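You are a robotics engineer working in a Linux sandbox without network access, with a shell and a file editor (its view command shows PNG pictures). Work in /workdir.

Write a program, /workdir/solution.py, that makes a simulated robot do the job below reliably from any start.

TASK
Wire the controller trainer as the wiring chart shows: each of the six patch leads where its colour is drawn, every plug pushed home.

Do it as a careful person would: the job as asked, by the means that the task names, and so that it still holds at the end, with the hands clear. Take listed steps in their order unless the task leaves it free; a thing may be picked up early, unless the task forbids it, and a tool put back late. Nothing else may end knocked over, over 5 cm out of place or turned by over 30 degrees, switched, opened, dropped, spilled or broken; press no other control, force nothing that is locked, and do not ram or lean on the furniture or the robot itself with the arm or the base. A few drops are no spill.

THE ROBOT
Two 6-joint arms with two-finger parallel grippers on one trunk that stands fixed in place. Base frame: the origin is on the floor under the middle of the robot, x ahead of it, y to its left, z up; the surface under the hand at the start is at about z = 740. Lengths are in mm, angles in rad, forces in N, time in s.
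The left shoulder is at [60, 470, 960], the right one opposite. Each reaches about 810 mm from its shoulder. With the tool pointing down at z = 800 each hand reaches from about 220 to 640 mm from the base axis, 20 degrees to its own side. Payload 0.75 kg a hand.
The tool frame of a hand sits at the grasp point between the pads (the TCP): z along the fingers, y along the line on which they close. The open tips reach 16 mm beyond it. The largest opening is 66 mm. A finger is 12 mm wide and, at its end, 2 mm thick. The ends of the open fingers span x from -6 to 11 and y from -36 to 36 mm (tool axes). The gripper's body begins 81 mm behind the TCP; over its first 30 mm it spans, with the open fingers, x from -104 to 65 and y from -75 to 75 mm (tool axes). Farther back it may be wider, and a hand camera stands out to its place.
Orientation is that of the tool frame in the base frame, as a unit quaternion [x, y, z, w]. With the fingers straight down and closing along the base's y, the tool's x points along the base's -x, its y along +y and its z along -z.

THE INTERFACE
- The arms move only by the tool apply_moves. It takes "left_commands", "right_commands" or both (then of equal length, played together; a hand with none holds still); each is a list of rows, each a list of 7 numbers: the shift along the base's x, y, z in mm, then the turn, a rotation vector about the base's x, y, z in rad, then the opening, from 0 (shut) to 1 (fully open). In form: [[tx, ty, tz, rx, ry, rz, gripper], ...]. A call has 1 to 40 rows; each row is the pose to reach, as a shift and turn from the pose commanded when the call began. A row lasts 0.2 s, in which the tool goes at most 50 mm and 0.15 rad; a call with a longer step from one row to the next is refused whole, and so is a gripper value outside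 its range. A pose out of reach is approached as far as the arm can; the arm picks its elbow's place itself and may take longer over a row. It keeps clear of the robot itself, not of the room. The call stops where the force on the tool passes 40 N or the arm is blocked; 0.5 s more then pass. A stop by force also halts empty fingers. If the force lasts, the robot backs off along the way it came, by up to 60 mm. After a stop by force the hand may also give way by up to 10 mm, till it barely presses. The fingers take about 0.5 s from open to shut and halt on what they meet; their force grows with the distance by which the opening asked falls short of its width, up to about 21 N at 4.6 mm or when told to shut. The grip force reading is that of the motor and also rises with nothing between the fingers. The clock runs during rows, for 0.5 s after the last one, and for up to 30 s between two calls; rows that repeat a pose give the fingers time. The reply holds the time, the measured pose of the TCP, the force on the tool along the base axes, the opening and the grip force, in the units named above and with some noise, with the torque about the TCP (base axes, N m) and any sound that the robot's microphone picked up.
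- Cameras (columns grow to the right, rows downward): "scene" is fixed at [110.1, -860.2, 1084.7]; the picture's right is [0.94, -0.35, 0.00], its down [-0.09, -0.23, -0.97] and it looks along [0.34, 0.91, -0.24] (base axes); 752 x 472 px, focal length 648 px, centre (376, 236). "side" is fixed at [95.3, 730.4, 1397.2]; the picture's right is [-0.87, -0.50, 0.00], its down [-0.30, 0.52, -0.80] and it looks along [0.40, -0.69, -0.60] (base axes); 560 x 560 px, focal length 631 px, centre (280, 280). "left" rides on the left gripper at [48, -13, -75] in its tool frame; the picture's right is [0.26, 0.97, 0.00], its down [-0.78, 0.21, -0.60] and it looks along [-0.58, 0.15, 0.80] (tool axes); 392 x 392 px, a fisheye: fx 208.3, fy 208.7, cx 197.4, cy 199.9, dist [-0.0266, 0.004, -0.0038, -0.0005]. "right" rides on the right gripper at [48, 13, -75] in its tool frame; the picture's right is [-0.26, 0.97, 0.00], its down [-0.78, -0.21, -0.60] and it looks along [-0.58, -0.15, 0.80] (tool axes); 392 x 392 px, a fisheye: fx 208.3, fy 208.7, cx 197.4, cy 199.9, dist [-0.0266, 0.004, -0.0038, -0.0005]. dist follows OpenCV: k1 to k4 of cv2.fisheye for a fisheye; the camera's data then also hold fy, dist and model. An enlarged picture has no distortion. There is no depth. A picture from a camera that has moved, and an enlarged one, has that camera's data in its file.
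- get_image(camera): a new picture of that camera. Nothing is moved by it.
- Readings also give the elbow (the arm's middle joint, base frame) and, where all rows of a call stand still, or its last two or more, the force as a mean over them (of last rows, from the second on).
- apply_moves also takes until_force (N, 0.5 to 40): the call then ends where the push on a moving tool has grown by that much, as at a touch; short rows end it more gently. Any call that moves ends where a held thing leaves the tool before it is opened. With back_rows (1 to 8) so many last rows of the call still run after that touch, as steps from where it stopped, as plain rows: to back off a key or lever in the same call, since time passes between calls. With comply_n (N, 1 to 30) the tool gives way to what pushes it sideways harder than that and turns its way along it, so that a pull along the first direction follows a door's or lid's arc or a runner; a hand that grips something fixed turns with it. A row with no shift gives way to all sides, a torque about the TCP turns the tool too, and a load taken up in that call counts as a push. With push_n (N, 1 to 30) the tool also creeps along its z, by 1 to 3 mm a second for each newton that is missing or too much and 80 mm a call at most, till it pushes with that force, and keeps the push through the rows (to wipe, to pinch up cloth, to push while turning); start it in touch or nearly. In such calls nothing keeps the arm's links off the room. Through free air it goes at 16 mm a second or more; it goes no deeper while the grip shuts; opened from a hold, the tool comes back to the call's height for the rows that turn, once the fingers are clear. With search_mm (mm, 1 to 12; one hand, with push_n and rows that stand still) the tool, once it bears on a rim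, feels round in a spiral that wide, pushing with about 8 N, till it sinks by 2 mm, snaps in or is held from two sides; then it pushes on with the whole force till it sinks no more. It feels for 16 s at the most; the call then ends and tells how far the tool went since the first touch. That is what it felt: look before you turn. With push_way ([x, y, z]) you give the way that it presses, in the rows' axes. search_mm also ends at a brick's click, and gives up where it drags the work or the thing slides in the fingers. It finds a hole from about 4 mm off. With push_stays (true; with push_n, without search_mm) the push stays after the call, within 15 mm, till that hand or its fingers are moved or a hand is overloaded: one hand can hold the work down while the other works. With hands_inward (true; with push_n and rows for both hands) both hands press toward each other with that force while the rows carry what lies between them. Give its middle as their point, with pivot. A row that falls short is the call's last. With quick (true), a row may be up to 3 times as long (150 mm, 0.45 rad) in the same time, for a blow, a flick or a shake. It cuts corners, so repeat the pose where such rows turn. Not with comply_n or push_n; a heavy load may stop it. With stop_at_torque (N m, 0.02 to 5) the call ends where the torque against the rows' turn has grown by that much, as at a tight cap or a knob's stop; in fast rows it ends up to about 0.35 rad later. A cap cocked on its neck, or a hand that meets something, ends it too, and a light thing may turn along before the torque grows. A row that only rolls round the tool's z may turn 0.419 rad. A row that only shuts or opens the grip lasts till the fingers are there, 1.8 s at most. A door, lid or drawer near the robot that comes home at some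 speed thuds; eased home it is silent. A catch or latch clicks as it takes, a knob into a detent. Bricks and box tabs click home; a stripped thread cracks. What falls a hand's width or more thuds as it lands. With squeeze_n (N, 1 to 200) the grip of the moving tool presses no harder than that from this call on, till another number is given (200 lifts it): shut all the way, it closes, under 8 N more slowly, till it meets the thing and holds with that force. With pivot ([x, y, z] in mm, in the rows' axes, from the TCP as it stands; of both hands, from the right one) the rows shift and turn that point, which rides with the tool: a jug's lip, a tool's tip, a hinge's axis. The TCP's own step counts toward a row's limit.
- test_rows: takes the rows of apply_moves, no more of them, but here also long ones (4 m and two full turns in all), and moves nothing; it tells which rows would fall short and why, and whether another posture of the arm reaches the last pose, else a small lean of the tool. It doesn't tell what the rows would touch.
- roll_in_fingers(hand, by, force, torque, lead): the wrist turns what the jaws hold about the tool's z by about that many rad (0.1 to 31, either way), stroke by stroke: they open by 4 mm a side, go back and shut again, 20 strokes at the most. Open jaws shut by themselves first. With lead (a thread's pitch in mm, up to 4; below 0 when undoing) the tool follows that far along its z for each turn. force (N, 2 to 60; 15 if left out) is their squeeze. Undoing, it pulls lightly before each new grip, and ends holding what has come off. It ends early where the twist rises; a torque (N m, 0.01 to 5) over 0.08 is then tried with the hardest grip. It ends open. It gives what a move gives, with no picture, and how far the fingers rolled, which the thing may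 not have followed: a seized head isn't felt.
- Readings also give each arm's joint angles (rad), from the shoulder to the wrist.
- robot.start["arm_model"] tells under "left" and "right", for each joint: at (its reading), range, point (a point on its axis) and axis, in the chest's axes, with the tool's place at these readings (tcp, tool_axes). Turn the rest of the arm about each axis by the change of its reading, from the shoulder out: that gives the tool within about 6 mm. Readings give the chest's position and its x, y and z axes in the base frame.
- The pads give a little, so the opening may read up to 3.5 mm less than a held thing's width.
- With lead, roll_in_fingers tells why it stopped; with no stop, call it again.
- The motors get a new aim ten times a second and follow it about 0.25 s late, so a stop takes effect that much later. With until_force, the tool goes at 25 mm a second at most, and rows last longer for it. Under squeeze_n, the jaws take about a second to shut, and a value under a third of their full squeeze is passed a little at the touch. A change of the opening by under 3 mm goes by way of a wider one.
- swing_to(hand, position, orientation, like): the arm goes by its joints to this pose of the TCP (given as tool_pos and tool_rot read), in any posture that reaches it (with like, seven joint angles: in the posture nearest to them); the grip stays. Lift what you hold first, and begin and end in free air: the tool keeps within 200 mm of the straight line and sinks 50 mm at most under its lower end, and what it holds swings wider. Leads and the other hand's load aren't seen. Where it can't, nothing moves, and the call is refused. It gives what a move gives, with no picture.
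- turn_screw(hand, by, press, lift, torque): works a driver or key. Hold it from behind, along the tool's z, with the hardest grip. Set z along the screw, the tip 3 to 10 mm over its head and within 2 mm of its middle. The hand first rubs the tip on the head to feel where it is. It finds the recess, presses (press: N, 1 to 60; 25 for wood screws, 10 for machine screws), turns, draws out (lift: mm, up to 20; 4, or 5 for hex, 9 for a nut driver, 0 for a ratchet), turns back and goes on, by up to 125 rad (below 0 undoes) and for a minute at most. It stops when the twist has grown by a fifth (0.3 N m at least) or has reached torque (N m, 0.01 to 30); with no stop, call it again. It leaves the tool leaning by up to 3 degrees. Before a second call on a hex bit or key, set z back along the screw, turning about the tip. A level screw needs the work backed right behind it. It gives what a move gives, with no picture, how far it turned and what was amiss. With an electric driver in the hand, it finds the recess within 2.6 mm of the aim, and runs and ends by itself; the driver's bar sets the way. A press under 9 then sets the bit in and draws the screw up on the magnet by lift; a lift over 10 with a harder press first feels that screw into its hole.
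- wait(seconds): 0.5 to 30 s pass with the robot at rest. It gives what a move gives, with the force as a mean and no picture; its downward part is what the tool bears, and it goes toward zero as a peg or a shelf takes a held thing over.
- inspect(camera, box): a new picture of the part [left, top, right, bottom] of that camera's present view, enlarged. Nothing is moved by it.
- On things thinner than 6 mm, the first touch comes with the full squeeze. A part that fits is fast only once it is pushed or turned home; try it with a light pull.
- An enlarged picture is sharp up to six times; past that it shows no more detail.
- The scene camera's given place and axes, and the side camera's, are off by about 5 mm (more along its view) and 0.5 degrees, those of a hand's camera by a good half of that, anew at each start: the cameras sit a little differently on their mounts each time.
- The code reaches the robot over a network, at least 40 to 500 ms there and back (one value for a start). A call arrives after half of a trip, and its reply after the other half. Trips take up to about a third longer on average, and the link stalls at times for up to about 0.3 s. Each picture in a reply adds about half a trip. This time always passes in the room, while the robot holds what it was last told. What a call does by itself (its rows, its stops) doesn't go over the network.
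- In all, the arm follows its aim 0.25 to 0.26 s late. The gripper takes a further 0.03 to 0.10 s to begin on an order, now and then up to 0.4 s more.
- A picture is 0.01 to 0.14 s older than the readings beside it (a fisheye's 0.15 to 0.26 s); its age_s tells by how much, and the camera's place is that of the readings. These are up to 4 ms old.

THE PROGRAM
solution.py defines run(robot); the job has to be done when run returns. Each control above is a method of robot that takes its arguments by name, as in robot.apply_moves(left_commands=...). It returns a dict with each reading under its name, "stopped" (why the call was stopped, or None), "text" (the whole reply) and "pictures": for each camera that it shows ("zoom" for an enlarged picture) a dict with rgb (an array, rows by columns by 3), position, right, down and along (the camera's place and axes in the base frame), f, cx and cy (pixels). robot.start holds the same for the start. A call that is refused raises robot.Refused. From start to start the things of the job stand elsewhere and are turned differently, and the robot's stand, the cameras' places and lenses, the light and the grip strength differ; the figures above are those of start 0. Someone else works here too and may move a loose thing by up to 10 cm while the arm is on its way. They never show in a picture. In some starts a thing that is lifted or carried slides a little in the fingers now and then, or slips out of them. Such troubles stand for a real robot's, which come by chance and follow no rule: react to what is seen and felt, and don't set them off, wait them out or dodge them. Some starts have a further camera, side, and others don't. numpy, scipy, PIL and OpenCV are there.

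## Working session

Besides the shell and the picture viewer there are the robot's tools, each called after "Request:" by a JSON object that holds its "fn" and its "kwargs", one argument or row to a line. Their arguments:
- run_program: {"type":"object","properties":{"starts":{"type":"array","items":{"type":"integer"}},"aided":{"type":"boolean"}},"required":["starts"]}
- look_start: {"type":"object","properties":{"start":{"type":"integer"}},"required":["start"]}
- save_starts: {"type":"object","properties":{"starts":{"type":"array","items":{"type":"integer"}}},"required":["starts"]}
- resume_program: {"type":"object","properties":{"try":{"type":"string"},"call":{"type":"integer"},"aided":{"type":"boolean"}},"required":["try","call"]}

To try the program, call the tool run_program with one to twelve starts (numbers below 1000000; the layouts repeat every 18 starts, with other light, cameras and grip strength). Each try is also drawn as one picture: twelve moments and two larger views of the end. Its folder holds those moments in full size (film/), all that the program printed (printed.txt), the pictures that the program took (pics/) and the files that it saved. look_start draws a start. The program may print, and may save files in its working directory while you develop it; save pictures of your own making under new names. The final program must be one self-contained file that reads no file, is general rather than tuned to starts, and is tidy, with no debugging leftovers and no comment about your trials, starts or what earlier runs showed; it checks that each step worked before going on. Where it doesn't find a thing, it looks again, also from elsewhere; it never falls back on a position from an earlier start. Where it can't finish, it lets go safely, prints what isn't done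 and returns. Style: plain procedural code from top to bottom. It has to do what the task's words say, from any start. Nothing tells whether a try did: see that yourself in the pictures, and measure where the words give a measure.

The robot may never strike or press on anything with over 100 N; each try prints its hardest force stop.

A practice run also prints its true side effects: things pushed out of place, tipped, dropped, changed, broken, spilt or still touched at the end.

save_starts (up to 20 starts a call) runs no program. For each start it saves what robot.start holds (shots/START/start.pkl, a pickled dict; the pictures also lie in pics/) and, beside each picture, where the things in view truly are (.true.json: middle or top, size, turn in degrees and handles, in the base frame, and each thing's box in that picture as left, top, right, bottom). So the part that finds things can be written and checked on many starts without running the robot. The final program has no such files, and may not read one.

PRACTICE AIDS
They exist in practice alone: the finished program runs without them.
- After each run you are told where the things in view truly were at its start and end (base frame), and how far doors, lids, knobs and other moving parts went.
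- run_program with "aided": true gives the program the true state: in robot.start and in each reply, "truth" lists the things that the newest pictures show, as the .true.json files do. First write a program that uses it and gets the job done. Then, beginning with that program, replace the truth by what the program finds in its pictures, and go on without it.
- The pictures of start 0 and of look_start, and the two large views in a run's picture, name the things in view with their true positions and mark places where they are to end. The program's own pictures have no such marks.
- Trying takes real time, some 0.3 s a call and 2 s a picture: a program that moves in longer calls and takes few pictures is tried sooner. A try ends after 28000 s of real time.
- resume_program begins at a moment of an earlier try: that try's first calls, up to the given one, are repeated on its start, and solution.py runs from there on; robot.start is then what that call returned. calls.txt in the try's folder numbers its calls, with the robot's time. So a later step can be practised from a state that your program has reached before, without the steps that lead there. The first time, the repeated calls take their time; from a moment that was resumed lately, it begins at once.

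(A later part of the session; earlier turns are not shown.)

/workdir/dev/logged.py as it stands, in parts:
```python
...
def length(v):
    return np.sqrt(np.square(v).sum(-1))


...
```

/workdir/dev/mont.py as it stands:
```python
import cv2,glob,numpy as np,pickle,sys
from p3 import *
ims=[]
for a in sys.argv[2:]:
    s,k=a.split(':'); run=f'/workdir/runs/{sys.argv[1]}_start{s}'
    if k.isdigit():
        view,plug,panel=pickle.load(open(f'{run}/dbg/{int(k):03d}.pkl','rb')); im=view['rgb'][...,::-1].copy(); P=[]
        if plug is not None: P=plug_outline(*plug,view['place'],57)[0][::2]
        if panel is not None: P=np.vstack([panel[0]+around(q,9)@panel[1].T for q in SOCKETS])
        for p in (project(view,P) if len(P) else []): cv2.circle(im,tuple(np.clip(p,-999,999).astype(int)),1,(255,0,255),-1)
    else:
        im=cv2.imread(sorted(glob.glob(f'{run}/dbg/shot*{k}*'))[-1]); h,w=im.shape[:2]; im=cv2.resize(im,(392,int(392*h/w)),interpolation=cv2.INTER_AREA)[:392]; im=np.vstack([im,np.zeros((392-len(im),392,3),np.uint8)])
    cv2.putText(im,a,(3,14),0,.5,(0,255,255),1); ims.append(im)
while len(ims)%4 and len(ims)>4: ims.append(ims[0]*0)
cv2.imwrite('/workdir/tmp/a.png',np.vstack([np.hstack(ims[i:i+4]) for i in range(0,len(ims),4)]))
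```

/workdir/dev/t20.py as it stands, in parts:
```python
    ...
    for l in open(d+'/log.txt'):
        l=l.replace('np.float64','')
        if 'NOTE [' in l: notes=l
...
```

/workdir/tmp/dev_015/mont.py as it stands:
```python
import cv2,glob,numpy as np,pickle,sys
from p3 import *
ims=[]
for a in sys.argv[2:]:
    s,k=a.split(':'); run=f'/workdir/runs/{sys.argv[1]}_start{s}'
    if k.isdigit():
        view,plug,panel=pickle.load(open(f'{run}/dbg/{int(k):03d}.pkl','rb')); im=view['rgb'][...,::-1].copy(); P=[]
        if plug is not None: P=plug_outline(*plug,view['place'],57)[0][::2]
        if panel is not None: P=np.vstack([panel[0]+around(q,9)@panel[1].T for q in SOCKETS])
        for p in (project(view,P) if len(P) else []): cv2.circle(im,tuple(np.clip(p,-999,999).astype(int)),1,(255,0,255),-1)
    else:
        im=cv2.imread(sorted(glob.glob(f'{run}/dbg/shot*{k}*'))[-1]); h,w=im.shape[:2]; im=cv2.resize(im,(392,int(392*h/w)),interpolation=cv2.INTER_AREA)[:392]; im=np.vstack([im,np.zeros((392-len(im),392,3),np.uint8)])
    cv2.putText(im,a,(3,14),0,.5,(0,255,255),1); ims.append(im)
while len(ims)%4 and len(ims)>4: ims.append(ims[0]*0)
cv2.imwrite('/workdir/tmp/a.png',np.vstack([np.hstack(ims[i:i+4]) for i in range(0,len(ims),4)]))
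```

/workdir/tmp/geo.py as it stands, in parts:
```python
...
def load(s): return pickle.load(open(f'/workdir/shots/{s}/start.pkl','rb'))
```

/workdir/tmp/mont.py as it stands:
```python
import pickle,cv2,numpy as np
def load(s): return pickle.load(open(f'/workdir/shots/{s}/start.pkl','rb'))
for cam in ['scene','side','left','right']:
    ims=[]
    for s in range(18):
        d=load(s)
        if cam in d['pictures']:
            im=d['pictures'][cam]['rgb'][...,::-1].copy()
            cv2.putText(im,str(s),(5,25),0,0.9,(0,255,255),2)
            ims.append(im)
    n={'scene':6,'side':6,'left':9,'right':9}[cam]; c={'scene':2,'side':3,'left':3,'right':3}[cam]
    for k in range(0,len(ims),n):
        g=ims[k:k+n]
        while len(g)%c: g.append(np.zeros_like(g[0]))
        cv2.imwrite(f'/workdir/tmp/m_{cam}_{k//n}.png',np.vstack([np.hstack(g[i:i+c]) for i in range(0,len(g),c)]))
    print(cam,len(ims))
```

```bash
cd /workdir/dev; sed -n '268,300p' ../runs/026_start91/log.txt | cut -c1-330; echo; sed -n '683,712p' ../runs/026_start101/log.txt | cut -c1-700 | sed 's/np.float64//g' | tail -19; python mont.py 026 101:327 101:328 101:329 101:330 101:331 101:333 101:334 101:336 91:138 91:139 91:141 91:142 91:143 91:144 91:145 91:146
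```

```text
[537 973s #129] tracked [ 0.3 -0.   2.6] [-1.2 -0.7  0.1] 4.1 0.67
[545 998s #130] confirm red 0.91 [ 466.5 -207.9  747.7] -48.0 pitch 15.0 slid 0.4
[546 998s #131] confirm red 0.72 [ 442.1 -183.8  744.4] -24.0 pitch 1.0 slid 0.3
[546 998s] move right [90.  0.  0.  0.] [264.9 -22.8 744.1] 60.0 []
[550 1011s #132] confirm red 0.78 [ 440.9 -183.7  744.5] -25.0 pitch -2.0 slid 0.2
[552 1013s #133] confirm red 0.7 [ 441.2 -184.2  744.3] -25.0 pitch -1.0 slid -1.3
[555 1019s] down [0.2 0.6 1. ] [-0.2  0.1 -0.1] [-2.5, -0.6, -1.1] grasp [90.  0.  0.  0.] 0 pinch 0 NOTE 1.8 NOTE 1.8 NOTE 3.1
[556 1020s] grip 10.9 [-33.6  -0.   10. ] -90.0
[559 1032s] laid 10.9 [266.  -23.3 746.2]
[561 1036s] ===== red 0 8
[564 1041s #134] confirm red 0.82 [267.4 -23.6 744.5] 59.0 pitch 2.0 slid 0.1
[565 1041s #135] confirm red 0.69 [300.  -13.2 744.6] 22.0 pitch -2.0 slid 0.8
[565 1041s] tow left
[565 1041s] move left [ 65.   0. -17.   0.] [602.9 279.5 744.1] 0.0 [[268.0, 207.0, 843.0], [410.0, 538.0, 958.0]]
[570 1058s #136] confirm red 0.56 [269.7 -23.  747.3] 54.0 pitch 13.0 slid -1.0
[572 1061s #137] confirm red 0.67 [300.9 -14.4 746.2] 25.0 pitch 8.0 slid -0.3
[575 1068s] down [-0.5 -3.9  6.1] [ 0.6 -0.4 -0.2] [-2.2, 8.0, 4.0] grasp [ 65.   0.  17. -19.] 0 pinch 0 NOTE 3.5 NOTE 0.4 NOTE 9.0
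[575 1068s] lost 20.3
[576 1070s] ===== red 1 8
[578 1076s #138] tracked [-0.3  0.8 -0.4] [-0.3 -0.  -0.1] 7.1 0.75
[581 1079s #139] confirm red 0.87 [299.7  -9.4 745.3] 37.0 pitch 5.0 slid -1.4
[582 1079s #140] confirm red 0.71 [265.5 -27.8 747.1] 48.0 pitch 12.0 slid -4.6
[582 1079s] tow left
[582 1079s] move left [ 90. 180.   0.   0.] [602.9 280.  744.1] 0.0 [[269.0, 18.0, 843.0], [268.0, 208.0, 843.0], [410.0, 539.0, 958.0]]
[586 1095s #141] confirm red 0.49 [267.  -27.2 748.2] 47.0 pitch 17.0 slid 0.6
[588 1097s #142] confirm red 0.52 [266.6 -29.5 745.3] 45.0 pitch 5.0 slid -2.2
[591 1103s] down [ 0.  -2.   2.9] [-0.3 -0.4  0.1] [-2.3, 5.7, 5.8] grasp [ 90. 180.   0.   0.] 0 pinch 0 NOTE 3.0 NOTE 5.0 NOTE 5.3
[592 1106s] grip 12.5 [35.8 -0.  10.3] 90.0
[596 1121s] laid 9.4 [602.6 279.8 747.2]
[598 1125s] ===== red 2 8
[600 1130s #143] tracked [-25.8 -82.  307.3] [ 0.8 -0.9  5.8] 0.0 0.0
[602 1132s #144] tracked [-48.6 -10.1 267.3] [-51.2 -15.   -9.1] 0.4 0.2
[604 1135s #145] tracked [ 15.6 192.7   5.3] [  5.5   1.9 -23.7] 1.3 0.18

[1320 2376s] aim 3.5 [0.5 0.7 4.8]
[1321 2378s] aim 3.5 [0.7 0.4 3.5]
[1326 2385s] peck SNAP [ -1.   -0.3 -13.5] 11.0 drift [ 0.2  0.1 -1.1] stray [0. 0. 0.] NOTE [1.2, 0.3, -0.8] NOTE (7, [-1.6, -1.2, -5.8]) NOTE (0, [-1.3, -0.5, -5.7]) NOTE (13, [-0.6, -0.4, -6.8]) NOTE (0, [-0.5, 0.2, -6.9])
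[1330 2388s #327] standing 10 green 0.25 0.63 0.12 true None NOTE (15, [0.7, -0.3, -0.7]) NOTE (0, [0.5, 0.1, -0.9])
[1331 2391s] ===== green 6 12
[1335 2397s #328] socket 0.66 3.5 [ 0.2  2.  -0.1] [-0.2 -0.9 -0.2]
[1337 2399s #329] socket 0.62 2.3 [-0.   1.7 -0.4] [-0.2 -0.7 -0.2]
[1339 2404s] unplug 10 1.0
[1340 2404s #330] standing 10 green 2.25 0.53 0.16 true None
[1352 2418s] unplugged  11.0 NOTE ((-12.0), [0.0, 0.3, 0.1]) NOTE ((-13.555555555555555), [0.1, 0.4, 0.3]) NOTE ((-15.11111111111111), [0.0, 0.4, 0.8]) NOTE ((-16.666666666666668), [0.3, 0.4, 1.2]) NOTE ((-18.22222222222222), [0.5, 0.6, 1.5]) NOTE ((-19.77777777777778), [0.6, 0.7, 1.9]) NOTE ((-21.333333333333336), [1.0, 0.9, 2.4]) NOTE ((-22.88888888888889), [1.0, 1.0, 2.8]) NOTE ((-24.444444444444443), [1.1, 0.9, 3.0]) NOTE ((-26.0), [1.2, 1.0, 3.4]) NOTE (0, [1.2, -0.1, 3.7])
[1354 2422s] ===== green 7 12
[1356 2428s #331] tracked [0.1 0.5 1.2] [-0.5  0.5 -0.1] 6.5 0.62
[1360 2438s #332] socket 0.44 3.2 [-0.1  0.5 -0.2] [-0.4 -0.8 -0.1]
[1362 2440s #333] socket 0.56 2.2 [-0.1  1.3 -0.5] [-0.2 -0.8 -0.1]
[1364 2444s] unplug 10 0.8
[1365 2444s #334] standing 10 green 4.25 0.45 0.41 true None
[1366 2447s] ===== green 8 12
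[1368 2454s #335] tracked [ 0.5 -0.5  2.4] [0.  2.3 0. ] 5.0 0.73
[1370 2458s #336] tracked [0.3 1.  0.5] [-0.9 -0.3  0.1] 7.1 0.61
```

View /workdir/tmp/a.png

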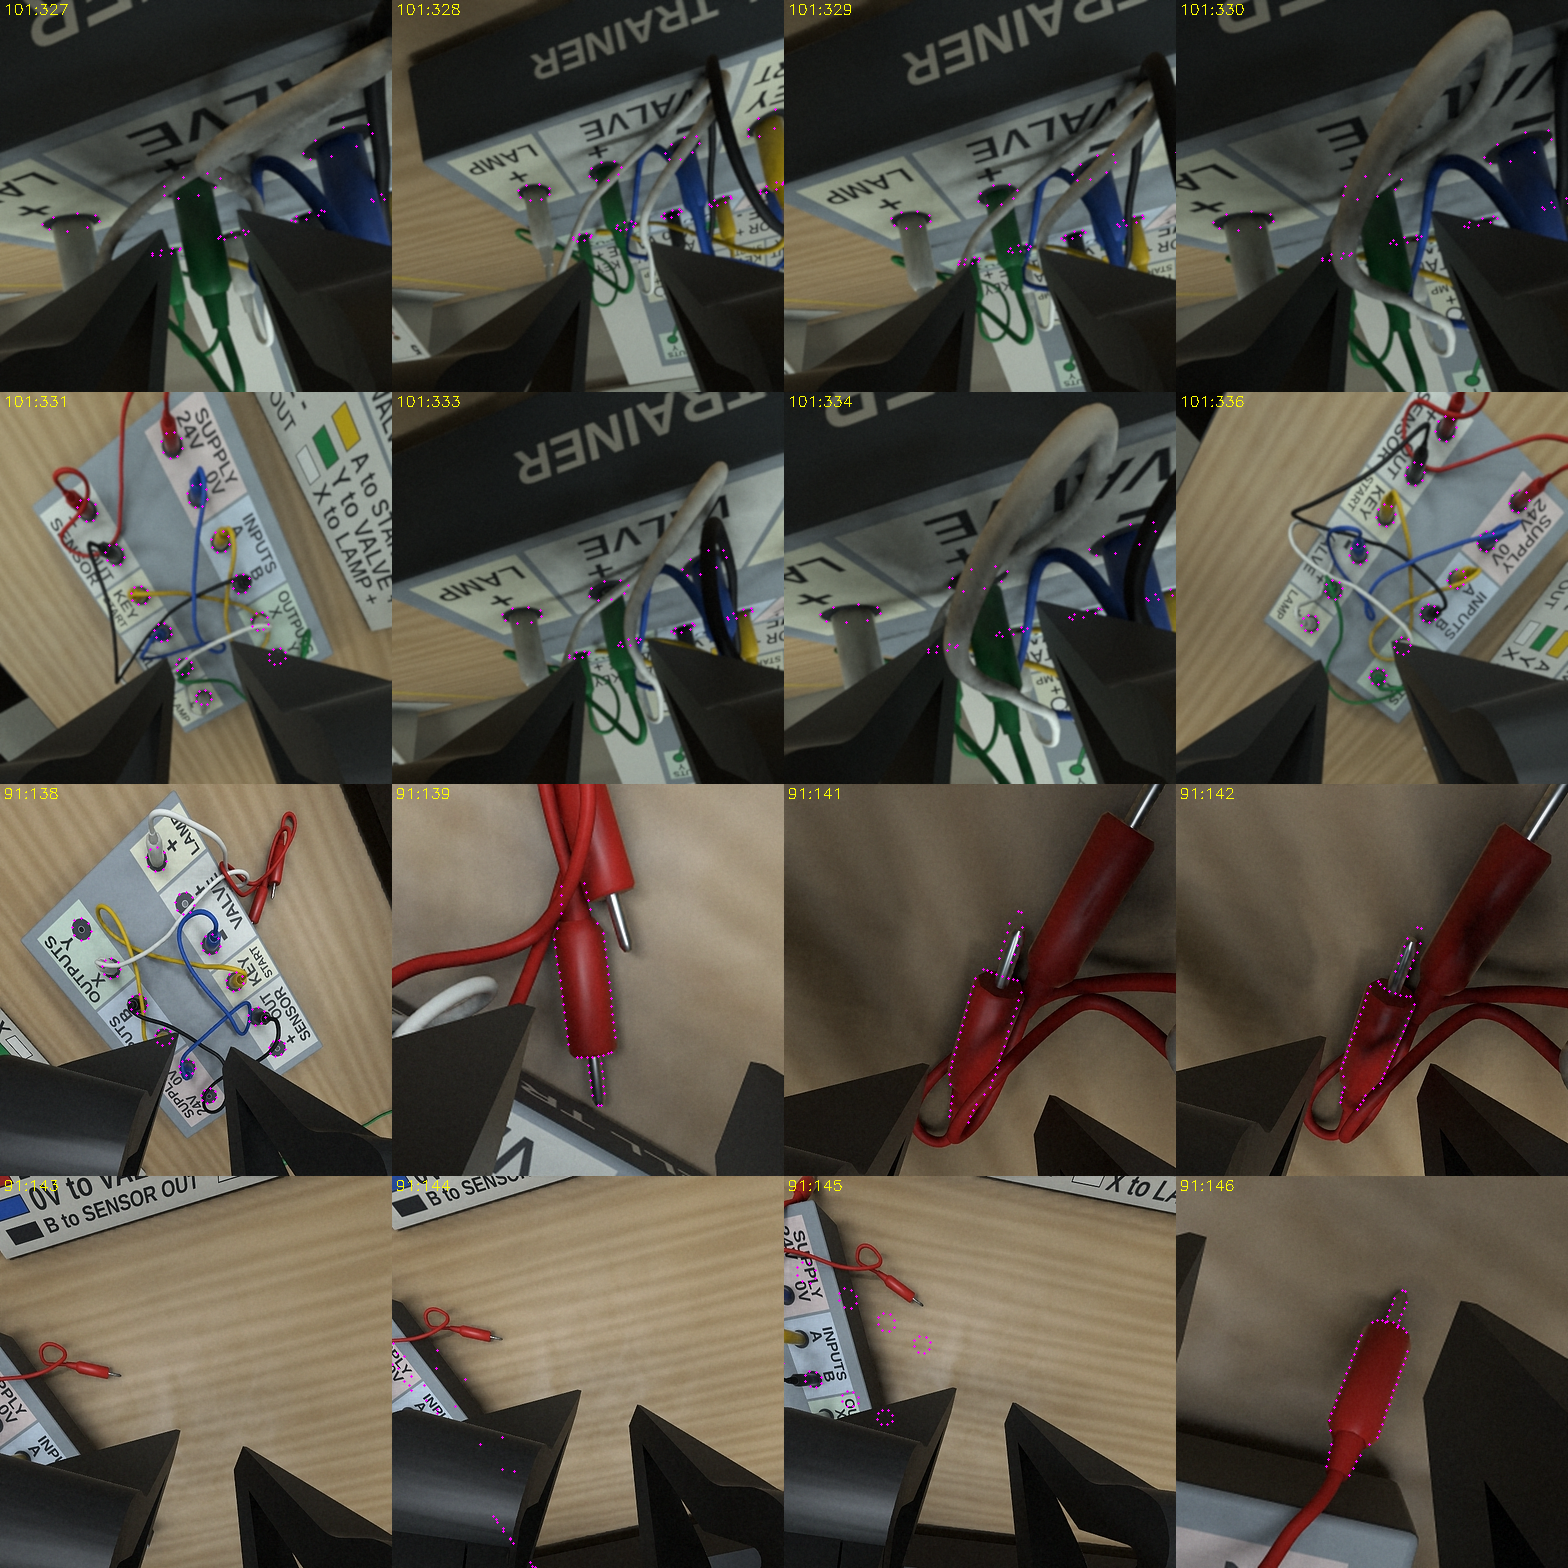

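```bash
cd /workdir/dev; cat > g1.py <<'E'
from p6 import *
import pickle,glob,re
np.set_printoptions(precision=1,suppress=True,linewidth=220)
F={True:[],False:[]}; big=[]
for run in sorted(glob.glob('/workdir/runs/02[346]_start*')):
    _,log=pickle.load(open(f'{run}/calls.pkl','rb'))
    for i,(name,kw,r) in enumerate(log):
        if name!='apply_moves': continue
        h='left' if 'left_commands' in kw else 'right'; rows=np.array(kw[h+'_commands'])
        if len(rows)<8 or len(rows)==40 or r[h+'_tool_pos'][2]<835 and rows[-1,6]>0 or r[h+'_tool_pos'][2]<775: continue
        if length(rows[-1,:3])<60: continue
        f=np.array(r[h+'_ft_force']); held=rows[-1,6]==0; F[held].append(f)
        if held and length(f[:2])>6: big.append((run[-11:],i+1,h,np.array(r[h+'_tool_pos']).round(),f,r[h+'_gripper_width']))
for k,v in F.items():
    v=np.array(v); print(k,len(v),np.percentile(length(v[:,:2]),[50,90,99,99.9]),np.percentile(v[:,2],[0.1,1,50,99,99.9]))
for b in big: print(*b)
for run,a,b in (('026_start91',592,598),('026_start91',556,561),('024_start54',618,624)):
    _,log=pickle.load(open(f'/workdir/runs/{run}/calls.pkl','rb'))
    for i in range(a-1,b):
        name,kw,r=log[i]
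        if name=='apply_moves':
            h='left' if 'left_commands' in kw else 'right'; print(run,i+1,h,len(kw[h+'_commands']),r[h+'_tool_pos'],r[h+'_ft_force'],r[h+'_gripper_width'],r.get('heard'))
E
python g1.py; grep -n -E "tow|move|laid|TAUT|tracked|grip" ../runs/023_start52/log.txt | awk -F: '$1>215 && $1<400' | cut -c1-170 | head -30
```

```text
True 689 [1.7 4.  6.7 8.1] [-2.1 -1.8 -0.4  1.   4.2]
False 3217 [1.7 4.5 7.2 9. ] [-4.  -2.9 -0.3  2.2  2.9]
023_start41 335 left [532. -65. 895.] [-4.7  4.4 -1. ] 10.8
023_start47 338 left [543. -29. 902.] [-5.3  4.   0.9] 11.1
023_start50 664 right [292.  64. 797.] [-1.8 -6.1  0.2] 11.0
023_start51 834 left [250. -74. 792.] [-1.6  6.4  0.1] 11.0
024_start57 177 right [515.   1. 899.] [-4.8 -3.9 -1. ] 10.9
024_start63 580 right [247.  61. 793.] [-1.3 -6.  -0.1] 10.9
024_start66 1064 right [334.  36. 797.] [-4.  -5.9 -0.4] 10.8
024_start68 771 right [ 591. -290.  816.] [-7.7 -3.8  0.8] 10.9
26_start101 1214 right [ 602. -362.  786.] [-5.9 -1.3  0.5] 11.0
26_start102 721 right [ 615. -401.  811.] [-7.1 -1.3  0.3] 11.8
26_start103 580 left [570. 219. 806.] [-5.6  2.9  0.9] 10.9
26_start104 548 right [291.  62. 798.] [-2.6 -6.7 -1.1] 10.9
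026_start91 696 left [587. 210. 806.] [-6.6  0.   9.8] 11.3
026_start95 608 right [ 609. -395.  805.] [-7.4 -1.1 -0.4] 10.8
026_start95 693 left [582. 121. 794.] [-5.4  4.5 -1. ] 11.2
026_start95 1068 right [ 601. -394.  804.] [-6.1 -1.5 -0.4] 11.2
026_start98 892 left [318.  92. 806.] [ 3.7 -6.9  0.1] 11.6
026_start91 592 left 2 [258.6, -32.8, 758.5] [-1.0, 3.1, 1.9] 12.5 None
026_start91 593 left 8 [258.2, -33.1, 804.3] [-1.2, 2.5, -1.4] 12.1 None
026_start91 594 left 40 [586.1, 270.0, 795.9] [-3.3, -1.1, 1.9] 12.1 None
026_start91 595 left 4 [587.5, 270.0, 796.8] [-8.7, 1.0, 0.2] 11.7 None
026_start91 596 left 9 [595.1, 275.2, 760.1] [-2.0, -2.1, 2.9] 9.4 None
026_start91 597 left 2 [595.5, 275.6, 759.6] [0.9, -0.9, 1.7] 22.2 None
026_start91 598 left 10 [598.9, 278.4, 807.6] [-4.3, 0.6, -0.3] 22.6 None
026_start91 556 right 2 [435.1, -182.6, 755.0] [-1.7, -1.9, -0.8] 10.9 None
026_start91 557 right 8 [436.5, -182.0, 806.9] [3.2, 2.4, -0.8] 10.9 None
026_start91 558 right 29 [261.8, -34.2, 795.6] [1.2, 0.0, 0.8] 10.9 None
026_start91 559 right 9 [261.8, -28.7, 755.3] [-1.0, -1.3, 0.7] 10.9 None
026_start91 560 right 2 [262.2, -27.8, 755.5] [0.9, 2.8, -0.1] 21.1 None
026_start91 561 right 10 [262.7, -26.6, 804.3] [1.0, 2.9, -0.9] 23.0 None
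024_start54 618 left 6 [307.7, -83.3, 757.2] [0.6, -0.9, -0.1] 25.8 None
024_start54 619 left 2 [307.3, -83.5, 757.3] [0.6, -0.7, 0.3] 10.9 None
024_start54 620 left 8 [309.0, -83.7, 807.5] [1.7, -2.3, 0.0] 10.9 None
024_start54 621 left 40 [559.6, 279.0, 809.8] [0.4, -0.2, 1.7] 10.9 None
024_start54 622 left 4 [559.1, 279.1, 807.8] [-2.6, 1.6, -0.2] 10.9 None
024_start54 623 left 10 [562.5, 279.2, 765.8] [4.5, -3.3, -0.9] 10.9 None
024_start54 624 left 2 [562.5, 279.4, 765.7] [0.4, -0.1, -0.8] 22.9 None
229:[537 1135s] grip 10.9 [26.9 -0.  31.9] 51.0
243:[557 1166s] move right [ 51. 180.   0.   0.] [ 353.7 -228.3  746.1] -40.0 []
244:[559 1176s] laid 10.9 [ 350.8 -230.1  748.5]
246:[566 1187s #150] tracked [-14.2  -3.7 115.4] [-21.9  23.3  -5.5] 0.3 0.12
247:[569 1201s #151] tracked [ 107.5 -200.1   -2.3] [18.  -6.2  7.5] 0.4 0.13
248:[571 1204s #152] tracked [-91.1 148.4   0. ] [ 0.   0.  -2.3] 0.0 0.37
256:[589 1245s] grip 10.9 [28.2  0.  31.2] 51.0
270:[609 1277s] move right [ 51. 180.   0. -10.] [ 393.9 -203.6  746.1] 20.0 []
271:[611 1287s] laid 10.9 [ 391.  -207.   748.2]
273:[618 1298s #169] tracked [-40.    1.5  -0. ] [ 0.   0.  -4.6] 0.0 0.17
274:[621 1312s #170] tracked [ 102.8 -126.8    6.3] [-20.7 -18.2  -2.9] 0.8 0.24
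275:[623 1314s #171] tracked [-91.2 146.4   0. ] [ 0.   0.  -2.3] 0.0 0.4
283:[641 1356s] grip 11.2 [27.1  0.  32.4] 51.0
297:[661 1390s] move right [ 51. 180.   0.   0.] [ 313.7 -228.   746.1] -60.0 []
298:[663 1400s] laid 11.2 [ 311.6 -230.1  748.7]
300:[670 1411s #188] tracked [-40.    1.5  -0. ] [ 0.   0.  -4.6] 0.0 0.18
301:[673 1425s #189] tracked [ 99.5 -87.4  11.4] [16.4 -4.7  6.3] 0.8 0.15
302:[675 1428s #190] tracked [-95.5  70.7  -0. ] [0. 0. 0.] 0.0 0.27
310:[693 1468s] grip 10.9 [27.  -0.  32.6] 51.0
324:[713 1500s] move right [ 51. 180.   0. -10.] [ 394.2 -153.6  746.1] 20.0 []
325:[715 1513s] laid 10.9 [ 391.9 -154.   748.6]
327:[722 1524s #207] tracked [-40.    1.5  -0. ] [ 0.   0.  -4.6] 0.0 0.17
328:[725 1538s #208] tracked [ 100.6 -124.8   21. ] [-15.    3.   -4.8] 0.6 0.17
329:[727 1541s #209] tracked [-91.2 146.4   0. ] [ 0.   0.  -2.3] 0.0 0.4
336:[744 1584s] grip 10.9 [28.   0.  32.7] 51.0
350:[764 1619s] move right [ 51. 180.   0.   0.] [ 394.  -178.6  746.1] 20.0 []
351:[766 1628s] laid 10.9 [ 393.1 -180.1  748.5]
353:[773 1639s #225] tracked [-40.    1.5  -0. ] [ 0.   0.  -4.6] 0.0 0.17
354:[776 1653s #226] tracked [ 103.1 -127.1   16. ] [-12.2   2.7  -3.2] 0.7 0.18
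355:[778 1656s #227] tracked [-91.3 144.4   0. ] [ 0.   0.  -2.3] 0.0 0.39
```

```bash
cd /workdir/dev; python mont.py 026 91:129 91:130 91:131 91:133 91:134 91:135 91:136 91:137; python - <<'E'
import cv2,pickle,numpy as np
a=cv2.imread('/workdir/tmp/a.png'); v=pickle.load(open('/workdir/runs/026_start91/dbg/138.pkl','rb'))[0]['rgb'][...,::-1]
b=cv2.resize(v[0:196,130:326],(784,784),interpolation=cv2.INTER_CUBIC)
c=cv2.resize(cv2.imread('/workdir/runs/026_start91/dbg/'+sorted(f for f in __import__('os').listdir('/workdir/runs/026_start91/dbg') if f.startswith('shot'))[0]),(784,784))
cv2.imwrite('/workdir/tmp/a.png',np.vstack([a,np.hstack([b,c])]))
E
```

```text
(no output)
```

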